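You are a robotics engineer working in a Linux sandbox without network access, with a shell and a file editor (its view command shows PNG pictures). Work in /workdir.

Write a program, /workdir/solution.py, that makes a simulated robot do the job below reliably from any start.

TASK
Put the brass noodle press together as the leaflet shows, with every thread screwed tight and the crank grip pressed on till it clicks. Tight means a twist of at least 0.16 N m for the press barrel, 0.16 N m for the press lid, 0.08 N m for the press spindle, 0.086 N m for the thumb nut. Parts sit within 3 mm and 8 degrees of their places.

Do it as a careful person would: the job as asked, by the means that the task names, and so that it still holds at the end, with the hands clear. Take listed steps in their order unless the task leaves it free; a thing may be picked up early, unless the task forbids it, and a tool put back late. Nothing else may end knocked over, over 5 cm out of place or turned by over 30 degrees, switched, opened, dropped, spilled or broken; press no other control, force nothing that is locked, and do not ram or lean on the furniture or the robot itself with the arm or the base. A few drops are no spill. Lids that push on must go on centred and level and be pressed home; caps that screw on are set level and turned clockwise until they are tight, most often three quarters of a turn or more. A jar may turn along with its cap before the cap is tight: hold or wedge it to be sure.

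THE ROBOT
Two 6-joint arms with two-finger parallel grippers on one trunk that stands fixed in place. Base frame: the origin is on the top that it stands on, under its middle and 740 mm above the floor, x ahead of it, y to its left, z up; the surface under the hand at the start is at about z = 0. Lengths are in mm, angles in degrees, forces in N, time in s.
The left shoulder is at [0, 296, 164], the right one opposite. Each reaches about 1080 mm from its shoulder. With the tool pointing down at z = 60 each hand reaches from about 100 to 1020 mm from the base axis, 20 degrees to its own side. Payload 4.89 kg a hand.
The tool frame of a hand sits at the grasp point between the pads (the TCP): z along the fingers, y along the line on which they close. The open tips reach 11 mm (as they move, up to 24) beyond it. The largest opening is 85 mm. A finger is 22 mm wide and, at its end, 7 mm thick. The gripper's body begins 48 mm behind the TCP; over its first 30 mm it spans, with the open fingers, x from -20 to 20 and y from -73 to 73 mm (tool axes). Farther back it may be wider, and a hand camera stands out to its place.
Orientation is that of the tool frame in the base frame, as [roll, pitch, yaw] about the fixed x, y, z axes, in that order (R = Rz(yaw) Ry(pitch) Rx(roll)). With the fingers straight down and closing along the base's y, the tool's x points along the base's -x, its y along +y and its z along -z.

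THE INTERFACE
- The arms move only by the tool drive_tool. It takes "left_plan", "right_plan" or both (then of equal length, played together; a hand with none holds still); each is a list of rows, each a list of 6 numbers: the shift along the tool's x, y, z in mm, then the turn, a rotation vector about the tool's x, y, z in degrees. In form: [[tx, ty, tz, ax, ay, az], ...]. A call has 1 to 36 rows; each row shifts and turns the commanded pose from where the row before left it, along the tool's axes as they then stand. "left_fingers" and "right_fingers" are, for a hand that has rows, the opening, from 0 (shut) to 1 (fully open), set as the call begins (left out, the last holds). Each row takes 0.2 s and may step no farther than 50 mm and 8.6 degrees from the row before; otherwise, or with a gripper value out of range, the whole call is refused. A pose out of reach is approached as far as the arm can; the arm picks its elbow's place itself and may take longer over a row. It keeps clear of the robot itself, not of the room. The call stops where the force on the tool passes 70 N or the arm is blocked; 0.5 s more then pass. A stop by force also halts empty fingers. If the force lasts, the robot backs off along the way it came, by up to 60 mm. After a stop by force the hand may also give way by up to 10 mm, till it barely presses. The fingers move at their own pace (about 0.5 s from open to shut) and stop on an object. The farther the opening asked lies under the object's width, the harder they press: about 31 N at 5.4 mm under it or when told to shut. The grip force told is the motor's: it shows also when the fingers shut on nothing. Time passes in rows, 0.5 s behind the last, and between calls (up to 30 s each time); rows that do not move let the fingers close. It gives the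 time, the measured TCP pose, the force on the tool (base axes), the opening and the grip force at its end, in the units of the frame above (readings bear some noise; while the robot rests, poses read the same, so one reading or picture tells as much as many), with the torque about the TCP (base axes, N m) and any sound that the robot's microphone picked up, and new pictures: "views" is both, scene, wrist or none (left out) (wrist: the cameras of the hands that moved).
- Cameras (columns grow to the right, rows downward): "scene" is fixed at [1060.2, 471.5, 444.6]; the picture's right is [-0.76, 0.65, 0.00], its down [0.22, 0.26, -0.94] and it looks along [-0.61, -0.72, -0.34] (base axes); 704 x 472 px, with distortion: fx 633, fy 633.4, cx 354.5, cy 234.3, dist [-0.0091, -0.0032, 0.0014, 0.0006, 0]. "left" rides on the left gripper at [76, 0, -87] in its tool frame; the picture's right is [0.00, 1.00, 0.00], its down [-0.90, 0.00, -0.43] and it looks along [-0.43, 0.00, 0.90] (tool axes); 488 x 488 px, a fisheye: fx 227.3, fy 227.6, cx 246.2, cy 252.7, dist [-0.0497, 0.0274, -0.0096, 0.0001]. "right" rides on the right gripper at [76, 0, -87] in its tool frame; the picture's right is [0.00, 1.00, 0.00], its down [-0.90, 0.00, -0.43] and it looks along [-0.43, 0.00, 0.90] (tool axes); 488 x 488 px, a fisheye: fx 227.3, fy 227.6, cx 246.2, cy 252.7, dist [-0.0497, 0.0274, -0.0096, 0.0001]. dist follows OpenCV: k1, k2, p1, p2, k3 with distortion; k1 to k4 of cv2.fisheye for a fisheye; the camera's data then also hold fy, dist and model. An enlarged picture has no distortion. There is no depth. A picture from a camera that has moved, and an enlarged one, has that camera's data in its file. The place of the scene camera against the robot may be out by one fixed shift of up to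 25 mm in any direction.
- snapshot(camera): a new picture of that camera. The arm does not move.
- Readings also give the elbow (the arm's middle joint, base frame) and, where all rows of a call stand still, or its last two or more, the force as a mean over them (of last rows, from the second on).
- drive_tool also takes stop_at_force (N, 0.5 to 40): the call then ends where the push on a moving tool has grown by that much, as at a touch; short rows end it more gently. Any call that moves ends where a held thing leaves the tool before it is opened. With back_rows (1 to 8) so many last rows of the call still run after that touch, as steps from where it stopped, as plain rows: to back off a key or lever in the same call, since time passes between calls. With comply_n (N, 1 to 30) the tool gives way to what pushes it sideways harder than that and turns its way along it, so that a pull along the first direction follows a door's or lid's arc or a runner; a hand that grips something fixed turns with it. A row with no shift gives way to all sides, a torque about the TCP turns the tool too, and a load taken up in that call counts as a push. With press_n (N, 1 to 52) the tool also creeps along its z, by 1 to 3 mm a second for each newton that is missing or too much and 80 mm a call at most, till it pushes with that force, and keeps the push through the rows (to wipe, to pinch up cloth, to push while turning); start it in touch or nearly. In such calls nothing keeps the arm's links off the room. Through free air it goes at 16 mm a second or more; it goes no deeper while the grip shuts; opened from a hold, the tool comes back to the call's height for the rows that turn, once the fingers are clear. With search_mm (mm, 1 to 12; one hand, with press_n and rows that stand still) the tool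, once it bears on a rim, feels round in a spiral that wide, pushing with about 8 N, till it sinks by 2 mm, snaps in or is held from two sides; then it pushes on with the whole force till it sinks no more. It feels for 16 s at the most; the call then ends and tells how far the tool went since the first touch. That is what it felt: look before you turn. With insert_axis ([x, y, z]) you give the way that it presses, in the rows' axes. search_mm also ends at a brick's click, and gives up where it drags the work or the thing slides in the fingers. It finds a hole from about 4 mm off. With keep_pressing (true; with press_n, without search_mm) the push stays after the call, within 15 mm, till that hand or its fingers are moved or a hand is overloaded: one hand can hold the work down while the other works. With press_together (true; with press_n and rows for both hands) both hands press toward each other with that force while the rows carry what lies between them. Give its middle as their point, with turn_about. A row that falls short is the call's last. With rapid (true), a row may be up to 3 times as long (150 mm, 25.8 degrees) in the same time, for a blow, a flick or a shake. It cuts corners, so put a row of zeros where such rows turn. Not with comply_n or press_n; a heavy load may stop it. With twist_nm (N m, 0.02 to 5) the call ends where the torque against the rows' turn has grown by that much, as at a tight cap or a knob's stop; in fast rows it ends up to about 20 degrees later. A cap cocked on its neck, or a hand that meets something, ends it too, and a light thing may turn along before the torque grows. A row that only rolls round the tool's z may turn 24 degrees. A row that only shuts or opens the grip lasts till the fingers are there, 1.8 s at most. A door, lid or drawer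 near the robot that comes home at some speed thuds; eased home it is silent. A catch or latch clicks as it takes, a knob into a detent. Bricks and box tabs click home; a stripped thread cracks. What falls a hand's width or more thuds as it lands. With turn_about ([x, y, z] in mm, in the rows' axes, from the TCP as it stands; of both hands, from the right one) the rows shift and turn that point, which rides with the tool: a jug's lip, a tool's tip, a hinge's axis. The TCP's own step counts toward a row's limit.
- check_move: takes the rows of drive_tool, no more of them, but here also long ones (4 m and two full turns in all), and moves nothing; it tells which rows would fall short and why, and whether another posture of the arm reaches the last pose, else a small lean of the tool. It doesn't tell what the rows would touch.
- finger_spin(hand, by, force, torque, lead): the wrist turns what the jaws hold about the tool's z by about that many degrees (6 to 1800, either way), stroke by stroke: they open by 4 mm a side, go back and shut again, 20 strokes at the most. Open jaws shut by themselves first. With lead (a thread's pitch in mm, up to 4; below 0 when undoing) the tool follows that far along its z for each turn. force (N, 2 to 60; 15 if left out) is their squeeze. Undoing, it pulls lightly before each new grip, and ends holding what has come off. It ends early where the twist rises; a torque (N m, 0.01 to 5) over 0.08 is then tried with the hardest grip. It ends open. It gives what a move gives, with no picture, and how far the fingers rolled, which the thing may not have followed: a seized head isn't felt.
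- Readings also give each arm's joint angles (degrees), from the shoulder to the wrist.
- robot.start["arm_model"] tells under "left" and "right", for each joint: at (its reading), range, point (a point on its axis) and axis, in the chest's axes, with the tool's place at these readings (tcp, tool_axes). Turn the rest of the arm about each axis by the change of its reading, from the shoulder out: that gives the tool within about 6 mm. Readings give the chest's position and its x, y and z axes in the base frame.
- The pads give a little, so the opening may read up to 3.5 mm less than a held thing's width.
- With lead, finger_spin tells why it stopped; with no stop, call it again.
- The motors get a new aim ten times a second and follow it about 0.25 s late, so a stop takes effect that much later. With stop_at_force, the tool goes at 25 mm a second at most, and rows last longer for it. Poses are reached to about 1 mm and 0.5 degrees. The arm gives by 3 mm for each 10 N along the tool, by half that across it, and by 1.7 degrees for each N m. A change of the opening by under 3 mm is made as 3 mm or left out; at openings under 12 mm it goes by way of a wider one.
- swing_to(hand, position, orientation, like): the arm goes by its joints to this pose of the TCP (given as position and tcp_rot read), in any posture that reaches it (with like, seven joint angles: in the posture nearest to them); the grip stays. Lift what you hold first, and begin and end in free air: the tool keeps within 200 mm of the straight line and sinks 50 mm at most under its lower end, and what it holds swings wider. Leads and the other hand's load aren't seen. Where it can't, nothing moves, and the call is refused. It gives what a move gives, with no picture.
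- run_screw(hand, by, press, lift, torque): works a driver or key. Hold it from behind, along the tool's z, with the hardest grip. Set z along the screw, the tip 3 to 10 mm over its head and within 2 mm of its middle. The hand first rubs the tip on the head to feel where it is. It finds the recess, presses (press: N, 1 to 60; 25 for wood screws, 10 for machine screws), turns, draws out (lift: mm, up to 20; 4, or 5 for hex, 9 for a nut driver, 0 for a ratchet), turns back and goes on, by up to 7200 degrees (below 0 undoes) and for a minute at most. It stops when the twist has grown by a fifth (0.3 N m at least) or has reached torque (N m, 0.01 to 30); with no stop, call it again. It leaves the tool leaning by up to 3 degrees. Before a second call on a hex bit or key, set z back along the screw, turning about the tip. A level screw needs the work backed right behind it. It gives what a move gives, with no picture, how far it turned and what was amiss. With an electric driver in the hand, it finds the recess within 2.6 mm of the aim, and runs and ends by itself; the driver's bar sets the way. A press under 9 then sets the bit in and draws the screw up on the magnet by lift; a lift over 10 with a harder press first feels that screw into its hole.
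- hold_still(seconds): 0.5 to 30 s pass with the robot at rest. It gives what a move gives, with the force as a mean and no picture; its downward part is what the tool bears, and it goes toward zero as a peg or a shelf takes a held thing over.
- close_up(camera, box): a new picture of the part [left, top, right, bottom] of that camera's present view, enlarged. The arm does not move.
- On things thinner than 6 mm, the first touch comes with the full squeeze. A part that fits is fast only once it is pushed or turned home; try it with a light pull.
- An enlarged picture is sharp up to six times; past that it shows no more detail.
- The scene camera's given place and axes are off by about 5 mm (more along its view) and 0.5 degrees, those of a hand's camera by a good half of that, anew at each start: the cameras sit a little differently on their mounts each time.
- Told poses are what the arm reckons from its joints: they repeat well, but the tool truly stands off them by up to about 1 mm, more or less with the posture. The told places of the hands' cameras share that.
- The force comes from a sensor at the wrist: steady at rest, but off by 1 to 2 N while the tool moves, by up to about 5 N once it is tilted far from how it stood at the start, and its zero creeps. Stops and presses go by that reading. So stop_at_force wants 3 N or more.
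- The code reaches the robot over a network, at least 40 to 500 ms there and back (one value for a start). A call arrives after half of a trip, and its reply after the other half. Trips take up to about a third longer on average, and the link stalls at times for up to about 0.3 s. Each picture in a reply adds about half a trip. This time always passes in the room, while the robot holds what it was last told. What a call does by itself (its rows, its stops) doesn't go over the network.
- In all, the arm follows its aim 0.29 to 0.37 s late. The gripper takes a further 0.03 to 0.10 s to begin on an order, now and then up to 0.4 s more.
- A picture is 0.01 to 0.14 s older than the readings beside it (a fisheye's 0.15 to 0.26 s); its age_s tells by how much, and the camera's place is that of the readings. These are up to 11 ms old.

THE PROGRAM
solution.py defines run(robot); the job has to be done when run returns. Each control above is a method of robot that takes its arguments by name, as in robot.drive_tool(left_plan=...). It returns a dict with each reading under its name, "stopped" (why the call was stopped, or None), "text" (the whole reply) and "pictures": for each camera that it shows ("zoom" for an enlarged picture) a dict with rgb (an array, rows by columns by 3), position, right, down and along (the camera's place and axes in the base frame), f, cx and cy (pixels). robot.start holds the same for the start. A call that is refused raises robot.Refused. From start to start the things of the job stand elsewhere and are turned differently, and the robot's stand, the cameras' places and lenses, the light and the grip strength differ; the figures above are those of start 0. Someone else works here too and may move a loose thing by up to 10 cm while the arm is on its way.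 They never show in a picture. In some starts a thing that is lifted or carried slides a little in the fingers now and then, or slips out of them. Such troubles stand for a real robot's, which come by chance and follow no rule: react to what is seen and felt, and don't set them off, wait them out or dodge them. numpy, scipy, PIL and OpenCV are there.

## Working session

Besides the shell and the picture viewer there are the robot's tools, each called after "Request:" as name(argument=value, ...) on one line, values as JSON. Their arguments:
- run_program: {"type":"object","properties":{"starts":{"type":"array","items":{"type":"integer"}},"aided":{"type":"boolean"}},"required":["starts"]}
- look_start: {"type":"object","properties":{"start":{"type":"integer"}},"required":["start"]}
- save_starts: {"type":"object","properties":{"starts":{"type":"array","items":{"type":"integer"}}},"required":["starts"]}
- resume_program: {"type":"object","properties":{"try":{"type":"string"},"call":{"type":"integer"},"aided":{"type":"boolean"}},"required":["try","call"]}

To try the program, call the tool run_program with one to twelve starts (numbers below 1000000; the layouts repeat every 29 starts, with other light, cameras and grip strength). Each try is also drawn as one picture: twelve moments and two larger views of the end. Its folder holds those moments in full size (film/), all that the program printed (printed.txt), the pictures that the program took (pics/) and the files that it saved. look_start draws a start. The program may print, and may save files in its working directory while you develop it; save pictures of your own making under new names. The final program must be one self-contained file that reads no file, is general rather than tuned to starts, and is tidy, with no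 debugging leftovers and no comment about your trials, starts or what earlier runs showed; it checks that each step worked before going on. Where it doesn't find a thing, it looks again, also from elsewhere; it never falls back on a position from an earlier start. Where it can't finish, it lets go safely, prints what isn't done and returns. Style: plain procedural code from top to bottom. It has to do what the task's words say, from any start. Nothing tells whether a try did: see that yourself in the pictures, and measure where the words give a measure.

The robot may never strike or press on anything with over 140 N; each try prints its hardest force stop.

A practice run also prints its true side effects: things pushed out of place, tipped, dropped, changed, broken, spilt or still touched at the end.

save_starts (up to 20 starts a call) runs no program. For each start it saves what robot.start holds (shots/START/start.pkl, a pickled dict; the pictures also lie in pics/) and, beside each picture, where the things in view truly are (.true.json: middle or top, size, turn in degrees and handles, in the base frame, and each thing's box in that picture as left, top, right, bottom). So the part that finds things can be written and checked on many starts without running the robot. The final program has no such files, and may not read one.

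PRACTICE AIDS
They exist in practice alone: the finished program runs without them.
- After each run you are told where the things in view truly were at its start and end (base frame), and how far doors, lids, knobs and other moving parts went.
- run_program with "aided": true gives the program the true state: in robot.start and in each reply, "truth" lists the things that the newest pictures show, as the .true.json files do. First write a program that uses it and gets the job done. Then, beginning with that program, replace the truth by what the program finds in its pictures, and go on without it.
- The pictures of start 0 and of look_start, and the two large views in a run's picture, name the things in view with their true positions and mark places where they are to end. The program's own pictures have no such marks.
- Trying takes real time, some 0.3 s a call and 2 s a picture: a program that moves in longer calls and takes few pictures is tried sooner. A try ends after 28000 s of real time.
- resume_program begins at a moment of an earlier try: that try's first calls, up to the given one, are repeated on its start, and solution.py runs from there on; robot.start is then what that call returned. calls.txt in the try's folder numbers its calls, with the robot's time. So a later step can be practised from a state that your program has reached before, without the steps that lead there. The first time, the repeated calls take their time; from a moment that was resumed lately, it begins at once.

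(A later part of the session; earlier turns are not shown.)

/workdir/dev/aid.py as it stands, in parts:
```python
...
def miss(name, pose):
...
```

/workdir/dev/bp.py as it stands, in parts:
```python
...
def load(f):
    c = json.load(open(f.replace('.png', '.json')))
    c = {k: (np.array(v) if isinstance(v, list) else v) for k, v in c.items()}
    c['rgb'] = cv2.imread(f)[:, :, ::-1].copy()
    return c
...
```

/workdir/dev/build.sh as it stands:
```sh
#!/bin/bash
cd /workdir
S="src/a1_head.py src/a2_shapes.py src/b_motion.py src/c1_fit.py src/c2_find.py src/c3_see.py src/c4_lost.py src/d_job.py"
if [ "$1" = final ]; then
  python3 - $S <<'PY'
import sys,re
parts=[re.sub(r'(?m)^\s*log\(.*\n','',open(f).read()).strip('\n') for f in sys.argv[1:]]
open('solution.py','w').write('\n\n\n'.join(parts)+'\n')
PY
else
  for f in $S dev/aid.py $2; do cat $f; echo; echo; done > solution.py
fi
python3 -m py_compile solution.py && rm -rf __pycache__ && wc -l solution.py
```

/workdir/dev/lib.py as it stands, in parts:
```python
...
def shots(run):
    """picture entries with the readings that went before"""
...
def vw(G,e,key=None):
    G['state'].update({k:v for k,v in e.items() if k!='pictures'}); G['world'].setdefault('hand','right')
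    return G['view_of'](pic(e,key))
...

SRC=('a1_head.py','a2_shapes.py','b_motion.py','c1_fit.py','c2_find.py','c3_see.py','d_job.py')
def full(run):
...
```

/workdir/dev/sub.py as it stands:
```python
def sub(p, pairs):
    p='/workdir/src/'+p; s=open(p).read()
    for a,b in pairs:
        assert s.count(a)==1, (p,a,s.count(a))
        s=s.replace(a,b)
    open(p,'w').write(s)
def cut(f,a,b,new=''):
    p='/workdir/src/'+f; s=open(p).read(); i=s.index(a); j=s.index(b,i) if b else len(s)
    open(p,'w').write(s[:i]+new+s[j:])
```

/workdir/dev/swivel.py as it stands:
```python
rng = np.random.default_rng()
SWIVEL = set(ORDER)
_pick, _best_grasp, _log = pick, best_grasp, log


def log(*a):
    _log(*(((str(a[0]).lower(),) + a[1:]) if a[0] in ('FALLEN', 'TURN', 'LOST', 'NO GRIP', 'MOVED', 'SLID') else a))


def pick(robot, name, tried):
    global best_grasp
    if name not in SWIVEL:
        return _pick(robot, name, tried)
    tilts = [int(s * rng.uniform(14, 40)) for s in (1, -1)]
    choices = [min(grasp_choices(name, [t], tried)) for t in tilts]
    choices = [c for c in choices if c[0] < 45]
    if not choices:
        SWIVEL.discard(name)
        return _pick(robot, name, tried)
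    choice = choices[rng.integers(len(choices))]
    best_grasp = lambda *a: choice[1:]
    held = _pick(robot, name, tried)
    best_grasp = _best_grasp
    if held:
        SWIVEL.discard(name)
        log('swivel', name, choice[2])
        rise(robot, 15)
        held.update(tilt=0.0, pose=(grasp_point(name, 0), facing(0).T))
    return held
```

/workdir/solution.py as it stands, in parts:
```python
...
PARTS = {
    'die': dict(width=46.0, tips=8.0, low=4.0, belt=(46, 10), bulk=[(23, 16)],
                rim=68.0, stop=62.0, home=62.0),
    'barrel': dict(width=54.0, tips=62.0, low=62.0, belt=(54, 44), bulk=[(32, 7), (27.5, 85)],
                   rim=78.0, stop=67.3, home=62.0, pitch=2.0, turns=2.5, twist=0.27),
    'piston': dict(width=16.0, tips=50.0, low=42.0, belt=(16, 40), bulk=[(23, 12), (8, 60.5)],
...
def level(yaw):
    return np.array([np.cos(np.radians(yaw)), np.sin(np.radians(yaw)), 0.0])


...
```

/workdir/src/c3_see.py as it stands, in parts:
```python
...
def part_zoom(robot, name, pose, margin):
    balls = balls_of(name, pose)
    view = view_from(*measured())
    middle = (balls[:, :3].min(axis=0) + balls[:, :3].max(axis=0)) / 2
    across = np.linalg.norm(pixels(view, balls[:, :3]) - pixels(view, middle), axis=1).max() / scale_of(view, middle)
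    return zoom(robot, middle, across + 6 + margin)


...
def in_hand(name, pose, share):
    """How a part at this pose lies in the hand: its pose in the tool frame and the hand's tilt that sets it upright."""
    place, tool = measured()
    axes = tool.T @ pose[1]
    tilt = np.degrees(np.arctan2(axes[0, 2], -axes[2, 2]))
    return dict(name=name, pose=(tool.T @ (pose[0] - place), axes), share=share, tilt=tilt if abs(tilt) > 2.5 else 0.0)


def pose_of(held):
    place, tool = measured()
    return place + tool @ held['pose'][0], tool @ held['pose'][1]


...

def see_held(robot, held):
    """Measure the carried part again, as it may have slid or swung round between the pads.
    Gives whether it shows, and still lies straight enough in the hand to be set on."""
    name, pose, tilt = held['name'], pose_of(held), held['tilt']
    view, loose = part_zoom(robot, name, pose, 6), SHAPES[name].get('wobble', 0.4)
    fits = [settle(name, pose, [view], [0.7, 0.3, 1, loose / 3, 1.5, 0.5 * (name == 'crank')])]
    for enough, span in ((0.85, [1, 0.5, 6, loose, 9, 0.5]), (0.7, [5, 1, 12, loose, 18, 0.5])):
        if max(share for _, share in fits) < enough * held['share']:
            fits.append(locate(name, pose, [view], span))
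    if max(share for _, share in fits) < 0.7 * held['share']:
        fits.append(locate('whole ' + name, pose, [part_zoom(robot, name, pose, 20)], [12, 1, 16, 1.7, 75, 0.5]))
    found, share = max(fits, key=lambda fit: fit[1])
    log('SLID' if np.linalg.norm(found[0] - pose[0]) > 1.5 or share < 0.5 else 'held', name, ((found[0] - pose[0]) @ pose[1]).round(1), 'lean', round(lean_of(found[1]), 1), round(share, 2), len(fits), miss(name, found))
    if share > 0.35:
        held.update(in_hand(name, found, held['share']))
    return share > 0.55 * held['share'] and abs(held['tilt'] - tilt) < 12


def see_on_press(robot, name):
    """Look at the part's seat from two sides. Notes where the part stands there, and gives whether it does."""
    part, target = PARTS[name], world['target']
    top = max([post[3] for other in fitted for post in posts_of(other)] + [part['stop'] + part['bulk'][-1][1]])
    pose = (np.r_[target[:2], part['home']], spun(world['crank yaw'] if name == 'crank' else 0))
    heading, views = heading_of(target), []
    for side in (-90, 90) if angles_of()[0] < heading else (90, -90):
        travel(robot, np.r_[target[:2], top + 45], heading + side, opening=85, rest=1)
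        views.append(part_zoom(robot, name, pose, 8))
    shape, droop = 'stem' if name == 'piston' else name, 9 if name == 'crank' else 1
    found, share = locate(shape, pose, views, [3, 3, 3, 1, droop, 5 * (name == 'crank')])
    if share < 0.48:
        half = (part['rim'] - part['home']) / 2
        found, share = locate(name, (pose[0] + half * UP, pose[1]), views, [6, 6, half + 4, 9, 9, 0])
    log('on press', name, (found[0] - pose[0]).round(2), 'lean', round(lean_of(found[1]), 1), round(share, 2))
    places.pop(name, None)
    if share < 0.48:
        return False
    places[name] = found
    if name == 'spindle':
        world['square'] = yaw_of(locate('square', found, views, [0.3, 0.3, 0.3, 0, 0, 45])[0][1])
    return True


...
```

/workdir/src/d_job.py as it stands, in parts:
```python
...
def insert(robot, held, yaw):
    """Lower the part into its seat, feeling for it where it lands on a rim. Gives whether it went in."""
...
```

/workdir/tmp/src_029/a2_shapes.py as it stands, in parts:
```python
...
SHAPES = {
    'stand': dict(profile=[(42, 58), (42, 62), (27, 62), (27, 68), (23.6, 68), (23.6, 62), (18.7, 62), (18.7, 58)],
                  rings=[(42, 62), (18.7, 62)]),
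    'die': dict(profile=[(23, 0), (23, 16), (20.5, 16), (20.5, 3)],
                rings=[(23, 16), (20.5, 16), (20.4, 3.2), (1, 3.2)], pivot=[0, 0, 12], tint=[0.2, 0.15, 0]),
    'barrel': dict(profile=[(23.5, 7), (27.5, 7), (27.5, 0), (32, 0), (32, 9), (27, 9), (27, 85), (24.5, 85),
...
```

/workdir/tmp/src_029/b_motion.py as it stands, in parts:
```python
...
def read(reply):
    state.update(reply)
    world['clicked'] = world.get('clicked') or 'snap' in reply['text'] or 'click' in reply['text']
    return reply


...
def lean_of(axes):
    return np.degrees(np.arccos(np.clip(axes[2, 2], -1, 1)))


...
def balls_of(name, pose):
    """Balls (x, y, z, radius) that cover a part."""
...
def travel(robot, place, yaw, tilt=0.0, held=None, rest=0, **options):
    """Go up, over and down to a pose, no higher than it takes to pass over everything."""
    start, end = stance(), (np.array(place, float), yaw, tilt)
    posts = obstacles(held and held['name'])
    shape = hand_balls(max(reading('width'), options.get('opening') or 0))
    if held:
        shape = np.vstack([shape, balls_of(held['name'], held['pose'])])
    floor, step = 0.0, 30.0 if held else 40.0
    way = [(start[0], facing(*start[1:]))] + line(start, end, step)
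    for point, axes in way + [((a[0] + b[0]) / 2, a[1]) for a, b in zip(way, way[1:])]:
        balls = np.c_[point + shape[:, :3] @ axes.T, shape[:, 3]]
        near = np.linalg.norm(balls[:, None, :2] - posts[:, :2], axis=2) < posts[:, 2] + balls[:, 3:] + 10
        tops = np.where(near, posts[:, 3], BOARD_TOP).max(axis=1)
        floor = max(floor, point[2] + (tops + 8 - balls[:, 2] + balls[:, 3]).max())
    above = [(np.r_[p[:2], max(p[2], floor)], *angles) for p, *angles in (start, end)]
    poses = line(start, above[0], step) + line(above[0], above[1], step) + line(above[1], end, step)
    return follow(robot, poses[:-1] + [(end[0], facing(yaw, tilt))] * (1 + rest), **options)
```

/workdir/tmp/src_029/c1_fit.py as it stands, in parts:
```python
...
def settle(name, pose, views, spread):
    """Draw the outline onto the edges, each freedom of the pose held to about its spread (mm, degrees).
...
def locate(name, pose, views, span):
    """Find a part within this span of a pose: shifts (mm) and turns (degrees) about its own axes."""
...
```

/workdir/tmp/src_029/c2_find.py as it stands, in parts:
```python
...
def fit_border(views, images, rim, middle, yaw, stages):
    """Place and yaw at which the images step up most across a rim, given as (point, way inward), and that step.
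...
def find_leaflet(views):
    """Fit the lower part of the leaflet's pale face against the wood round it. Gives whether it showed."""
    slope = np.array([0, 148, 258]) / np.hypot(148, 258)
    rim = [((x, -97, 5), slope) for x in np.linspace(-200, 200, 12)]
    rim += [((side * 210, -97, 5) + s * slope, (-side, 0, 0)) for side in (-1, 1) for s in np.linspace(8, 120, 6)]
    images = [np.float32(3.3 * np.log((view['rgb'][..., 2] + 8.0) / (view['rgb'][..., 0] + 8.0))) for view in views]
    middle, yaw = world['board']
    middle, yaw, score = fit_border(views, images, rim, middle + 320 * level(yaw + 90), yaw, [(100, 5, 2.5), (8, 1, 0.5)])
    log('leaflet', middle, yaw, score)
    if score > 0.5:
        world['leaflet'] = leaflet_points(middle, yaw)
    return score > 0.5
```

```bash
cd /workdir && python3 - <<'E'
import sys; sys.path.insert(0,'dev')
from sub import *
cut('c3_see.py','def see_held(','def see_on_press(','''def see_held(robot, held):
    """Measure the carried part again, as it may have slid or swung round between the pads.
    Gives whether it shows, and still lies straight enough in the hand to be set on."""
    name, pose, tilt = held['name'], pose_of(held), held['tilt']
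    view, loose = part_zoom(robot, name, pose, 6), SHAPES[name].get('wobble', 0.4)
    found, share = settle(name, pose, [view], [0.7, 0.3, 1, loose / 3, 1.5, 0.5 * (name == 'crank')])
    for span in ([1, 0.5, 6, loose, 9, 0.5], [5, 1, 12, loose, 18, 0.5], [12, 1, 16, 1.7, 60, 0.5]):
        if share < 0.87 * held['share']:
            fit = locate(name, pose, [view], span)
            if fit[1] > 1.06 * share:
                found, share = fit
    log('SLID' if np.linalg.norm(found[0] - pose[0]) > 1.5 or share < 0.5 else 'held', name, ((found[0] - pose[0]) @ pose[1]).round(1), 'lean', round(lean_of(found[1]), 1), round(share, 2), miss(name, found))
    if share > 0.35:
        held.update(in_hand(name, found, held['share']))
    return share > 0.55 * held['share'] and abs(held['tilt'] - tilt) < 12


''')
E
cat > tmp/t6.py <<'E'
import sys,time,re; sys.path.insert(0,'/workdir/dev')
from lib import *
runs=sorted(glob.glob('/workdir/runs/029_*')+glob.glob('/workdir/runs/020_*'))[int(sys.argv[1])::2]
for run in runs:
    try: G=full(run); S=shots(run)
    except Exception as x: print(run,x); continue
    txt=open(run+'/log.txt').read()
    for t,name,taken,lean,loc in re.findall(r'(\d+) taken (\w+) ([\d.]+) lean ([\d.]+) in tool \[([^\]]*)\]',txt):
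        es=[e for e in S if e['tag']=='see_held '+name and float(t)<e['t']<float(t)+14]
        if not es or float(lean)>2: continue
        v=vw(G,es[0]); place,tool=G['measured']()
        if abs(tool[2,2])<0.995: continue
        pose=(place+tool@np.array(loc.split(),float),tool@G['facing'](0).T)
        loose=G['SHAPES'][name].get('wobble',0.4); taken=float(taken)
        res=[G['settle'](name,pose,[v],[0.7,0.3,1,loose/3,1.5,0.5*(name=='crank')])]
        if res[0][1]>0.93*taken and name not in('spindle','nut'): continue
        for span in ([1,0.5,6,loose,9,0.5],[5,1,12,loose,18,0.5],[12,1,16,1.7,60,0.5]): res.append(G['locate'](name,pose,[v],span))
        print(run[-8:],'%8s'%name,' | '.join('%3.0f %4.1f %.2f'%(G['lean_of'](f[1]),np.linalg.norm(f[0]-pose[0]),s/taken) for f,s in res),flush=True)
    _cache=sys.modules['lib']._cache; _cache.clear()
E
(python3 tmp/t6.py 0 > tmp/o1.txt &  python3 tmp/t6.py 1 > tmp/o2.txt; wait); cat tmp/o1.txt tmp/o2.txt | wc -l; cat tmp/o1.txt tmp/o2.txt | awk '$5<0.87 || $11>3 || $15>3' | sort -k2,2
```

```text
99
_start70      die   1  0.1 0.19 |   0  4.9 0.96 |   0  4.9 0.96 |   0  4.9 0.96
_start41      lid   0  0.2 0.86 |   0  0.3 0.87 |   0  0.3 0.87 |   1  0.3 0.84
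_start69      lid   0  0.3 0.86 |   0  0.3 0.86 |   0  0.3 0.86 |   0  0.3 0.86
_start59     grip   0  0.3 0.56 |   2  0.4 0.97 |   2  0.2 0.97 |   2  0.3 0.97
_start73     grip   0  0.3 0.22 |   7  3.7 0.93 |   6  6.9 0.52 |  46 22.4 0.47
_start44    crank   0  0.2 0.86 |   2  1.7 0.85 |   4  3.9 0.86 |   4  4.3 0.90
_start45    crank   1  0.2 0.85 |   1  0.5 0.83 |   4  5.4 0.92 |   4  5.4 0.92
_start47    crank   0  0.4 0.83 |   1  1.4 0.85 |   4  5.8 0.91 |   4  5.7 0.90
_start63    crank   0  0.2 0.85 |   1  2.4 0.89 |   2  2.8 0.89 |   2  2.9 0.88
_start64    crank   0  0.1 0.87 |   1  1.4 0.87 |   4  4.2 0.88 |   4  4.2 0.88
_start67    crank   1  0.1 0.85 |   1  0.1 0.86 |   2  3.6 0.86 |   3  3.7 0.89
_start70    crank   1  0.3 0.90 |   1  3.1 0.95 |   4  5.6 0.94 |   4  5.4 0.95
_start71    crank   0  0.4 0.89 |   1  2.4 0.92 |   4  5.2 0.93 |   4  5.3 0.94
_start73    crank   0  0.3 0.85 |   0  0.6 0.83 |   1  1.3 0.87 |   1  1.2 0.87
_start44   barrel   0  0.3 0.84 |   0  0.3 0.84 |   0  0.3 0.84 |   0  0.3 0.84
_start58   barrel   0  0.7 0.27 |   0  6.8 0.89 |   0  6.8 0.89 |   0  6.8 0.89
_start59   barrel   0  0.6 0.85 |   0  0.6 0.86 |   0  0.6 0.86 |   0  0.6 0.86
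_start64   barrel   1  0.5 0.37 |   0  4.7 0.97 |   0  4.7 0.97 |   0  4.7 0.97
_start65   barrel   0  0.3 0.10 |   6  7.6 0.18 |  18 27.2 0.26 |  38 50.1 0.52
_start43   piston   0  0.4 0.81 |   1  0.4 0.93 |   1  0.4 0.95 |   1  0.4 0.93
_start71   piston   0  0.3 0.79 |   1  0.4 0.96 |   1  0.4 0.96 |   1  0.4 0.96
_start41  spindle   1  0.6 0.33 |   1  0.7 0.93 |   1  0.5 0.98 |   1  0.5 0.94
_start44  spindle   1  0.6 0.29 |   1  1.1 1.02 |   1  0.8 1.05 |   1  0.8 1.06
_start45  spindle   0  0.6 0.36 |   1  0.6 0.90 |   1  0.6 0.93 |   1  0.6 0.93
_start63  spindle   1  0.4 0.84 |   1  0.9 1.03 |   1  0.3 1.01 |   1  0.3 0.92
_start67  spindle   0  0.4 0.18 |   0  5.0 0.97 |   0  5.2 0.92 |   0  5.3 0.85
_start70  spindle   0  0.3 0.24 |   1  3.8 1.10 |   0  2.8 1.01 |   0  2.8 1.02
_start72  spindle   1  0.7 0.42 |   1  0.7 1.02 |   1  0.8 0.99 |   1  0.8 1.00
_start73  spindle   1  0.2 0.34 |   2  0.3 0.98 |   1  0.2 1.02 |   1  0.3 1.03
```

```bash
cd /workdir && python3 - <<'E'
import sys; sys.path.insert(0,'dev')
from sub import *
sub('c3_see.py',[("if share < 0.87 * held['share']:","if share < 0.85 * held['share']:"),("if fit[1] > 1.06 * share:","if fit[1] > 1.15 * share:")])
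E
dev/build.sh dev dev/swivel.py
```

```text
1745 solution.py
```

Request:
run_program(starts=[2,8,17,19], aided=true)

```text
start 2: the program ran to its end; ended at 803 s after 473 calls; force stops 0; side effects: none; picture: runs/031_start2/film.png
truly, at the start (base frame, mm): noodle die middle [644.0, -473.0, 20.0], turned -126.0 degrees; press piston middle [420.0, -206.0, 42.0], turned 69.0 degrees; press crank middle [635.0, 31.0, 36.0], turned 90.0 degrees; press barrel middle [421.0, -12.0, 55.0], turned 6.0 degrees; press lid middle [453.0, -111.0, 26.0], turned -106.0 degrees; press spindle middle [575.0, 210.0, 30.0], turned 39.0 degrees; thumb nut middle [535.0, 60.0, 20.0], turned 90.0 degrees; crank grip middle [509.0, 113.0, 32.0], turned -179.0 degrees; press stand middle [565.0, -160.0, 40.0], turned 90.0 degrees; tambi press work board middle [555.0, -160.0, 20.0], turned 90.0 degrees; tambi press leaflet middle [245.0, -108.0, 133.0], turned 89.0 degrees
truly, at the end (base frame, mm): noodle die middle [565.0, -161.0, 70.0], turned 155.0 degrees; press piston middle [565.0, -161.0, 108.0], turned 36.0 degrees; press crank middle [566.0, -129.0, 194.0], turned 88.0 degrees; press barrel middle [565.0, -160.0, 105.0], turned 124.0 degrees; press lid middle [565.0, -160.0, 151.0], turned -11.0 degrees; press spindle middle [565.0, -160.0, 170.0], turned 178.0 degrees; thumb nut middle [565.0, -160.0, 196.0], turned -29.0 degrees; crank grip middle [567.0, -97.0, 208.0], turned 157.0 degrees; press stand middle [565.0, -160.0, 40.0], turned 90.0 degrees; tambi press work board middle [555.0, -160.0, 20.0], turned 90.0 degrees; tambi press leaflet middle [246.0, -108.0, 133.0], turned 89.0 degrees
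The press is assembled.

start 8: the program ran to its end; ended at 748 s after 439 calls; force stops 0; side effects: none; picture: runs/031_start8/film.png
truly, at the start (base frame, mm): noodle die middle [430.0, -156.0, 20.0], turned -148.0 degrees; press piston middle [447.0, -321.0, 42.0], turned -22.0 degrees; press crank middle [635.0, 31.0, 36.0], turned 90.0 degrees; press barrel middle [689.0, -124.0, 55.0], turned 48.0 degrees; press lid middle [450.0, -465.0, 26.0], turned 168.0 degrees; press spindle middle [526.0, 207.0, 30.0], turned -174.0 degrees; thumb nut middle [573.0, 79.0, 20.0], turned 6.0 degrees; crank grip middle [518.0, 49.0, 32.0], turned 74.0 degrees; press stand middle [565.0, -160.0, 40.0], turned 90.0 degrees; tambi press work board middle [555.0, -160.0, 20.0], turned 90.0 degrees; tambi press leaflet middle [257.0, -106.0, 133.0], turned 90.0 degrees; maize cup middle [280.0, -680.0, 168.0], turned -90.0 degrees
truly, at the end (base frame, mm): noodle die middle [566.0, -159.0, 70.0], turned 171.0 degrees; press piston middle [566.0, -159.0, 108.0], turned 67.0 degrees; press crank middle [567.0, -128.0, 194.0], turned 89.0 degrees; press barrel middle [566.0, -160.0, 105.0], turned -178.0 degrees; press lid middle [566.0, -160.0, 151.0], turned 164.0 degrees; press spindle middle [566.0, -160.0, 170.0], turned 0.0 degrees; thumb nut middle [566.0, -160.0, 196.0], turned 135.0 degrees; crank grip middle [567.0, -96.0, 208.0], turned 38.0 degrees; press stand middle [566.0, -160.0, 40.0], turned 90.0 degrees; tambi press work board middle [556.0, -160.0, 20.0], turned 90.0 degrees; tambi press leaflet middle [257.0, -106.0, 133.0], turned 90.0 degrees
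The press is assembled.

start 17: the program ran to its end; ended at 721 s after 422 calls; force stops 0; side effects: none; picture: runs/031_start17/film.png
truly, at the start (base frame, mm): noodle die middle [437.0, -213.0, 20.0], turned 38.0 degrees; press piston middle [697.0, -422.0, 42.0], turned 135.0 degrees; press crank middle [635.0, 31.0, 36.0], turned 90.0 degrees; press barrel middle [435.0, -367.0, 55.0], turned 8.0 degrees; press lid middle [535.0, -339.0, 26.0], turned -155.0 degrees; press spindle middle [696.0, -144.0, 42.0], turned -6.0 degrees; thumb nut middle [545.0, 14.0, 20.0], turned 126.0 degrees; crank grip middle [613.0, 119.0, 32.0], turned 111.0 degrees; press stand middle [565.0, -160.0, 40.0], turned 90.0 degrees; tambi press work board middle [555.0, -160.0, 20.0], turned 90.0 degrees
truly, at the end (base frame, mm): noodle die middle [564.0, -161.0, 70.0], turned 62.0 degrees; press piston middle [564.0, -162.0, 108.0], turned 98.0 degrees; press crank middle [564.0, -130.0, 194.0], turned 89.0 degrees; press barrel middle [564.0, -161.0, 105.0], turned 171.0 degrees; press lid middle [564.0, -161.0, 151.0], turned 176.0 degrees; press spindle middle [564.0, -161.0, 170.0], turned 180.0 degrees; thumb nut middle [564.0, -161.0, 196.0], turned -18.0 degrees; crank grip middle [564.0, -97.0, 208.0], turned 113.0 degrees; press stand middle [564.0, -161.0, 40.0], turned 90.0 degrees; tambi press work board middle [555.0, -160.0, 20.0], turned 90.0 degrees; tambi press leaflet middle [223.0, -103.0, 133.0], turned 101.0 degrees
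The press is assembled.

start 19: the program ran to its end; ended at 726 s after 430 calls; force stops 0; side effects: none; picture: runs/031_start19/film.png
truly, at the start (base frame, mm): noodle die middle [700.0, -217.0, 20.0], turned -129.0 degrees; press piston middle [703.0, -366.0, 42.0], turned -164.0 degrees; press crank middle [635.0, 31.0, 36.0], turned 90.0 degrees; press barrel middle [447.0, -290.0, 55.0], turned 26.0 degrees; press lid middle [478.0, -441.0, 26.0], turned 128.0 degrees; press spindle middle [718.0, 32.0, 42.0], turned 77.0 degrees; thumb nut middle [543.0, 3.0, 20.0], turned 77.0 degrees; crank grip middle [545.0, 120.0, 32.0], turned 90.0 degrees; tambi press leaflet middle [258.0, -129.0, 133.0], turned 88.0 degrees; press stand middle [565.0, -160.0, 40.0], turned 90.0 degrees; tambi press work board middle [555.0, -160.0, 20.0], turned 90.0 degrees; maize cup middle [280.0, -680.0, 168.0], turned -90.0 degrees
truly, at the end (base frame, mm): noodle die middle [565.0, -160.0, 70.0], turned 143.0 degrees; press piston middle [565.0, -160.0, 108.0], turned 153.0 degrees; press crank middle [567.0, -129.0, 194.0], turned 86.0 degrees; press barrel middle [565.0, -160.0, 105.0], turned -171.0 degrees; press lid middle [565.0, -160.0, 151.0], turned 120.0 degrees; press spindle middle [565.0, -160.0, 170.0], turned -93.0 degrees; thumb nut middle [565.0, -160.0, 196.0], turned -176.0 degrees; crank grip middle [569.0, -96.0, 208.0], turned 66.0 degrees; press stand middle [565.0, -160.0, 40.0], turned 90.0 degrees; tambi press work board middle [555.0, -160.0, 20.0], turned 90.0 degrees; tambi press leaflet middle [258.0, -129.0, 133.0], turned 88.0 degrees
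485 NOT IN crank [ 0.9 -0.1 27.1]
The press is assembled.
```

```bash
cd /workdir; for r in runs/031_*; do echo == $r; grep -E "^[0-9]+ (swivel|slid|put down|lost|fallen|turn|no grip|NOT)" $r/log.txt | sed -e 's/  */ /g; s/\[[^]]*\]//g' | cut -d' ' -f2- | awk '/^swivel/{printf "\n%s", $0; next} {sub(/ (die|barrel|piston|lid|spindle|crank|nut|grip) /," "); printf " | %s", $0}'; echo; done
```

```text
== runs/031_start17

swivel die -15 | slid  lean 14.9 0.95 err  tilt 15 | put down  1
swivel barrel 21 | slid  lean 20.3 0.81 err  tilt 20 | put down  0
swivel piston 21 | slid  lean 21.2 0.65 err  tilt 21 | put down  0
swivel lid -16 | slid  lean 16.8 0.72 err  tilt 17 | put down  0
swivel spindle 24 | slid  lean 24.1 0.5 err  tilt 24 | put down  0
swivel crank 34 | slid  lean 24.6 0.88 err  tilt 34 | put down  0
swivel nut -20 | slid  lean 20.1 0.76 err  tilt 20 | put down  0
swivel grip -28 | slid  lean 28.8 0.77 err  tilt 29 | put down  0
== runs/031_start19

swivel die 33 | slid  lean 32.9 0.93 err  tilt 33 | put down  0
swivel barrel 36 | slid  lean 36.2 0.92 err  tilt 37 | put down  1
swivel piston 19 | slid  lean 19.1 0.72 err  tilt 19 | put down  0
swivel lid 29 | slid  lean 23.6 0.66 err  tilt 24 | put down  1
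swivel spindle -14 | slid  lean 14.6 0.72 err  tilt 14 | put down  1
swivel crank 15 | slid  lean 7.1 0.75 err  tilt 15 | NOT IN  | slid  lean 15.3 0.79 err  tilt 8 | put down  0
swivel nut -39 | slid  lean 38.6 0.83 err  tilt 39 | put down  0
swivel grip -32 | slid  lean 32.6 0.79 err  tilt 33 | put down  1
== runs/031_start2

swivel die 23 | slid  lean 23.2 0.91 err  tilt 23 | put down  0
swivel barrel 17 | slid  lean 16.7 0.82 err  tilt 17 | put down  0
swivel piston -31 | slid  lean 26.0 0.92 err  tilt 26 | put down  0 | lost  True | fallen  0 0.85 0 | slid  lean 0.4 0.84 err  tilt 0
swivel lid -36 | slid  lean 31.5 0.79 err  tilt 31 | put down  0 | slid  lean 0.2 0.8 err  tilt 0
swivel spindle -38 | slid  lean 36.4 0.54 err  tilt 36 | put down  1
swivel crank 24 | lost  True | fallen  0 0.66 0
swivel nut -33 | slid  lean 33.0 0.81 err  tilt 33 | put down  0
swivel grip 14 | slid  lean 13.8 0.81 err  tilt 14 | put down  0
== runs/031_start8

swivel die -26 | slid  lean 25.7 0.86 err  tilt 26 | put down  0
swivel barrel -35 | slid  lean 35.9 0.63 err  tilt 35 | put down  0
swivel piston -29 | slid  lean 28.9 0.83 err  tilt 29 | put down  0
swivel lid 22 | slid  lean 19.0 0.61 err  tilt 20 | put down  0
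swivel spindle -33 | slid  lean 33.6 0.52 err  tilt 33 | put down  1
swivel crank 35 | slid  lean 27.4 0.9 err  tilt 35 | put down  0 | no nut False 42.1
swivel nut -16 | slid  lean 15.0 0.68 err  tilt 16 | put down  0
swivel grip 34 | slid  lean 34.2 0.89 err  tilt 34 | put down  1
```

```bash
cd /workdir && python3 - <<'E'
import sys; sys.path.insert(0,'dev')
from sub import *
sub('b_motion.py',[('''    """Go up, over and down to a pose, no higher than it takes to pass over everything."""
''','''    """Go up, over and down to a pose, no higher than it takes to pass over everything.
    A held part keeps the more room, the farther it can slide between the pads."""
'''),
('''    if held:
        shape = np.vstack([shape, balls_of(held['name'], held['pose'])])
    floor, step = 0.0, 30.0 if held else 40.0
''','''    floor, room, step = 0.0, 8.0, 30.0 if held else 40.0
    if held:
        part, shape = PARTS[held['name']], np.vstack([shape, balls_of(held['name'], held['pose'])])
        room = max(room, 0.75 * (part['bulk'][-1][1] - part['tips']))
'''),
("(tops + 8 - balls[:, 2] + balls[:, 3])","(tops + room - balls[:, 2] + balls[:, 3])")])
E
rm -rf tmp/src_031; cp -r src tmp/src_031; dev/build.sh final && python3 dev/names.py; awk 'length>120{print FILENAME": "FNR": "length}' solution.py; grep -nE "log\(|miss\(|truth|open\(|pickle|print\(" solution.py; python3 -m pyflakes solution.py 2>&1 | head; python3 -m pycodestyle --max-line-length=120 solution.py 2>&1 | head
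```

```text
1593 solution.py
unused run
solution.py: 760: 122
676:    r, g, b = np.moveaxis(np.log((sample(view['rgb'], pixels(view, points)).mean(axis=-2) + 8) / (felt + 8)), -1, 0)
758:    images = [np.float32(3.3 * np.log((view['rgb'][..., 2] + 8.0) / (view['rgb'][..., 0] + 8.0))) for view in views]
1590:        print('A move was refused:', refusal)
1593:    print('Not fitted: ' + ', '.join(missing) if missing else 'The press is assembled.')
python3.13: No module named pyflakes
python3.13: No module named pycodestyle
```

```bash
cd /workdir && python3 - <<'E'
import sys; sys.path.insert(0,'dev')
from sub import *
sub('c2_find.py',[("""    middle, yaw, score = fit_border(views, images, rim, middle + 320 * level(yaw + 90), yaw, [(100, 5, 2.5), (8, 1, 0.5)])
""","""    behind = middle + 320 * level(yaw + 90)
    middle, yaw, score = fit_border(views, images, rim, behind, yaw, [(100, 5, 2.5), (8, 1, 0.5)])
""")])
E
dev/build.sh final; awk 'length>120{print FILENAME": "FNR": "length}' solution.py
cat > tmp/t7.py <<'E'
import sys; sys.path.insert(0,'/workdir/dev')
from lib import *
n=0
for run in sorted(glob.glob('/workdir/runs/0[123]*')):
    try: R=load(run)
    except Exception: continue
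    first={};mx={};jump=[]
    last={}
    for e in R:
        for t in e.get('truth') or []:
            c=np.array(t['centre'],float); k=t['name'].split()[-1]
            first.setdefault(k,c); mx[k]=max(mx.get(k,0),np.linalg.norm(c-first[k]))
            if k in last and k not in jump and e['tag'].startswith(('see_loose','survey','look')) and np.linalg.norm(last[k]-first[k])<1.5 and 8<np.linalg.norm(c-first[k]) and abs(c[2]-first[k][2])<14 and t['tilt']<3: jump.append(k); print(run[-12:],'jump',k,(c-first[k]).round(),round(e.get('t',0)))
            last[k]=c
    if first: n+=1
    odd={k:round(v) for k,v in mx.items() if k in('stand','board','leaflet','cup') and v>4}
    if odd: print(run[-12:],odd)
print(n)
E
python3 tmp/t7.py
```

```text
1594 solution.py
s/016_start3 jump cup [-150.    0.    0.] 0
s/016_start3 {'leaflet': 14, 'cup': 150}
s/016_start8 jump cup [-150.    0.    0.] 0
s/016_start8 {'cup': 150}
s/017_start1 jump cup [-150.    0.    0.] 0
s/017_start1 {'cup': 150}
/017_start10 jump cup [  10. -140.    0.] 0
/017_start10 {'leaflet': 6, 'cup': 150}
/017_start13 jump cup [  10. -140.    0.] 0
/017_start13 {'cup': 140}
/017_start18 {'leaflet': 9}
/017_start19 jump cup [-150.    0.    0.] 0
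/017_start19 jump boom [-50.   0.   0.] 0
/017_start19 {'board': 413, 'cup': 150}
s/017_start2 {'board': 413}
s/017_start5 jump cup [  10. -140.    0.] 0
s/017_start5 {'board': 413, 'cup': 150}
s/017_start7 jump cup [-150.    0.    0.] 0
s/017_start7 {'board': 413, 'cup': 150}
s/018_start3 jump cup [-150.    0.    0.] 0
s/018_start3 {'leaflet': 15, 'cup': 150}
/019_start29 jump cup [-150.    0.    0.] 2
/019_start29 {'cup': 150}
/019_start30 jump cup [-150.    0.    0.] 0
/019_start30 {'cup': 150}
/019_start31 {'board': 413}
/019_start34 jump cup [-150.    0.    0.] 2
/019_start34 {'board': 413, 'cup': 150}
/019_start35 jump cup [  10. -140.    0.] 45
/019_start35 {'cup': 150}
/019_start36 jump cup [-150.    0.    0.] 0
/019_start36 {'cup': 150}
/019_start37 jump cup [-150.    0.    0.] 0
/019_start37 {'cup': 150}
/019_start38 jump cup [-150.    0.    0.] 0
/019_start38 {'board': 413, 'cup': 150}
/019_start39 jump cup [  10. -140.    0.] 0
/019_start39 {'leaflet': 6, 'cup': 150}
/019_start42 jump cup [  10. -140.    0.] 0
/019_start42 {'board': 413, 'cup': 140}
/020_start46 jump cup [  10. -140.    0.] 0
/020_start46 {'cup': 140, 'board': 413}
/020_start47 {'board': 413, 'leaflet': 9}
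/020_start48 jump boom [-50.   0.   0.] 0
/020_start48 {'board': 413}
/020_start59 jump cup [-150.    0.    0.] 0
/020_start59 {'board': 413, 'cup': 150}
/020_start60 {'board': 413}
/020_start61 {'leaflet': 14}
/020_start66 jump cup [-150.    0.    0.] 0
/020_start66 {'cup': 150}
/020_start67 jump cup [  10. -140.    0.] 2
/020_start67 {'board': 413, 'cup': 150}
/020_start70 {'board': 413}
s/021_start0 jump cup [-150.    0.    0.] 0
s/021_start0 {'leaflet': 28, 'cup': 150}
s/021_start1 jump cup [-150.    0.    0.] 0
s/021_start1 {'leaflet': 40, 'cup': 150}
/021_start11 {'leaflet': 40}
s/021_start7 {'board': 413, 'leaflet': 57}
s/021_start8 jump cup [-150.    0.    0.] 0
s/021_start8 {'leaflet': 28, 'cup': 150}
s/021_start9 jump cup [  10. -140.    0.] 2
s/021_start9 {'cup': 150, 'leaflet': 15}
s/022_start1 jump cup [-150.    0.    0.] 0
s/022_start1 {'cup': 198}
s/022_start8 jump cup [  10. -140.    0.] 36
s/022_start8 {'cup': 150}
/023_start11 {'leaflet': 63}
s/023_start2 jump cup [  10. -140.    0.] 39
s/023_start2 {'board': 413, 'cup': 140}
s/023_start3 {'leaflet': 14, 'cup': 150}
s/023_start4 {'cup': 198, 'leaflet': 24}
s/023_start5 {'board': 413, 'leaflet': 9, 'cup': 150}
s/023_start9 jump cup [  10. -140.    0.] 2
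s/023_start9 {'cup': 150, 'leaflet': 8}
/025_start10 {'leaflet': 6}
s/025_start3 jump cup [-150.    0.    0.] 0
s/025_start3 {'leaflet': 14, 'cup': 150}
s/025_start5 jump cup [  10. -140.    0.] 0
s/025_start5 {'board': 413, 'cup': 150}
/026_start10 {'leaflet': 6}
/026_start13 jump cup [  10. -140.    0.] 0
/026_start13 {'cup': 140}
s/026_start3 jump cup [-150.    0.    0.] 0
s/026_start3 {'leaflet': 14, 'cup': 150}
/027_start10 jump cup [-150.    0.    0.] 0
/027_start10 {'leaflet': 6, 'cup': 150}
/027_start16 {'leaflet': 26}
/027_start17 jump cup [  10. -140.    0.] 0
/027_start17 jump boom [50.  0.  0.] 0
/027_start17 {'board': 413, 'cup': 150}
s/027_start3 jump cup [-150.    0.    0.] 0
s/027_start3 {'leaflet': 15, 'stand': 6, 'cup': 150}
/028_start10 {'leaflet': 6}
s/028_start4 jump leaflet [ 9. -5.  0.] 588
s/028_start4 {'leaflet': 10}
/029_start32 jump cup [-150.    0.    0.] 0
/029_start32 jump boom [-50.   0.   0.] 0
/029_start32 {'leaflet': 13, 'board': 413, 'cup': 150}
/029_start41 jump cup [-106. -106.    0.] 50
/029_start41 {'cup': 150}
/029_start58 {'board': 413}
/029_start62 {'board': 413}
/029_start63 jump cup [-150.    0.    0.] 1
/029_start63 {'cup': 150}
/029_start64 jump cup [  10. -140.    0.] 0
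/029_start64 {'board': 413, 'cup': 140}
/029_start65 jump cup [-150.    0.    0.] 2
/029_start65 {'cup': 150}
/029_start68 {'leaflet': 6}
/029_start71 {'board': 413}
s/030_start1 jump cup [-150.    0.    0.] 0
s/030_start1 {'cup': 150}
/030_start12 jump cup [-106. -106.    0.] 0
/030_start12 {'cup': 150}
/030_start14 {'board': 413}
s/030_start7 {'board': 413}
/031_start17 jump cup [  10. -140.    0.] 0
/031_start17 jump boom [50.  0.  0.] 0
/031_start17 {'board': 413, 'cup': 150}
/031_start19 jump cup [  10. -140.    0.] 0
/031_start19 jump boom [-50.   0.   0.] 0
/031_start19 {'board': 413, 'cup': 150}
s/031_start2 jump cup [  10. -140.    0.] 38
s/031_start2 {'board': 413, 'cup': 140}
s/031_start8 jump cup [  10. -140.    0.] 42
s/031_start8 {'cup': 150}
102
```

```bash
cd /workdir && cat > tmp/t7.py <<'E'
import sys; sys.path.insert(0,'/workdir/dev')
from lib import *
n=0
for run in sorted(glob.glob('/workdir/runs/0[0123]*')):
    try: R=load(run)
    except Exception: continue
    first={};done=set();near={}
    for e in R:
        p=e.get('right_position')
        for k,c in first.items():
            if p is not None and np.linalg.norm((np.array(p)-c)[:2])<70 and p[2]<110 and e.get('right_gripper_force',0)>5: done.add(k)
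        for t in e.get('truth') or []:
            k=t['name']
            if not any(k.endswith(x) for x in('noodle die','press barrel','press piston','press lid','press spindle','press crank','thumb nut','crank grip','work board')): continue
            c=np.array(t['centre'],float); first.setdefault(k,c)
            if k not in done and np.linalg.norm(c-first[k])>5:
                done.add(k); print(run[-12:],k,(c-first[k]).round(),t['tilt'],round(e.get('t',0)),e['tag'])
    n+=bool(first)
print(n)
E
python3 tmp/t7.py | tail -40
```

```text
s/016_start3 noodle die [ 28. -53.   0.] 0 35 
s/016_start8 press piston [ 46. -18.   0.] 0 116 
/017_start19 noodle die [-49. -38.   0.] 0 28 
s/018_start3 press barrel [-100.   -5.    0.] 0 71 
s/021_start1 crank grip [-8. 10.  0.] 0 91 
/021_start11 press piston [  1. -13.   0.] 0 78 
s/022_start7 press crank [-1.  6.  0.] 0 538 
s/023_start9 press barrel [-31.  41.   0.] 0 141 
s/025_start5 press piston [-27.  64.   0.] 0 331 
102
```

```bash
cd /workdir && dev/build.sh final && cp solution.py tmp/final_032.py
```

```text
1594 solution.py
```

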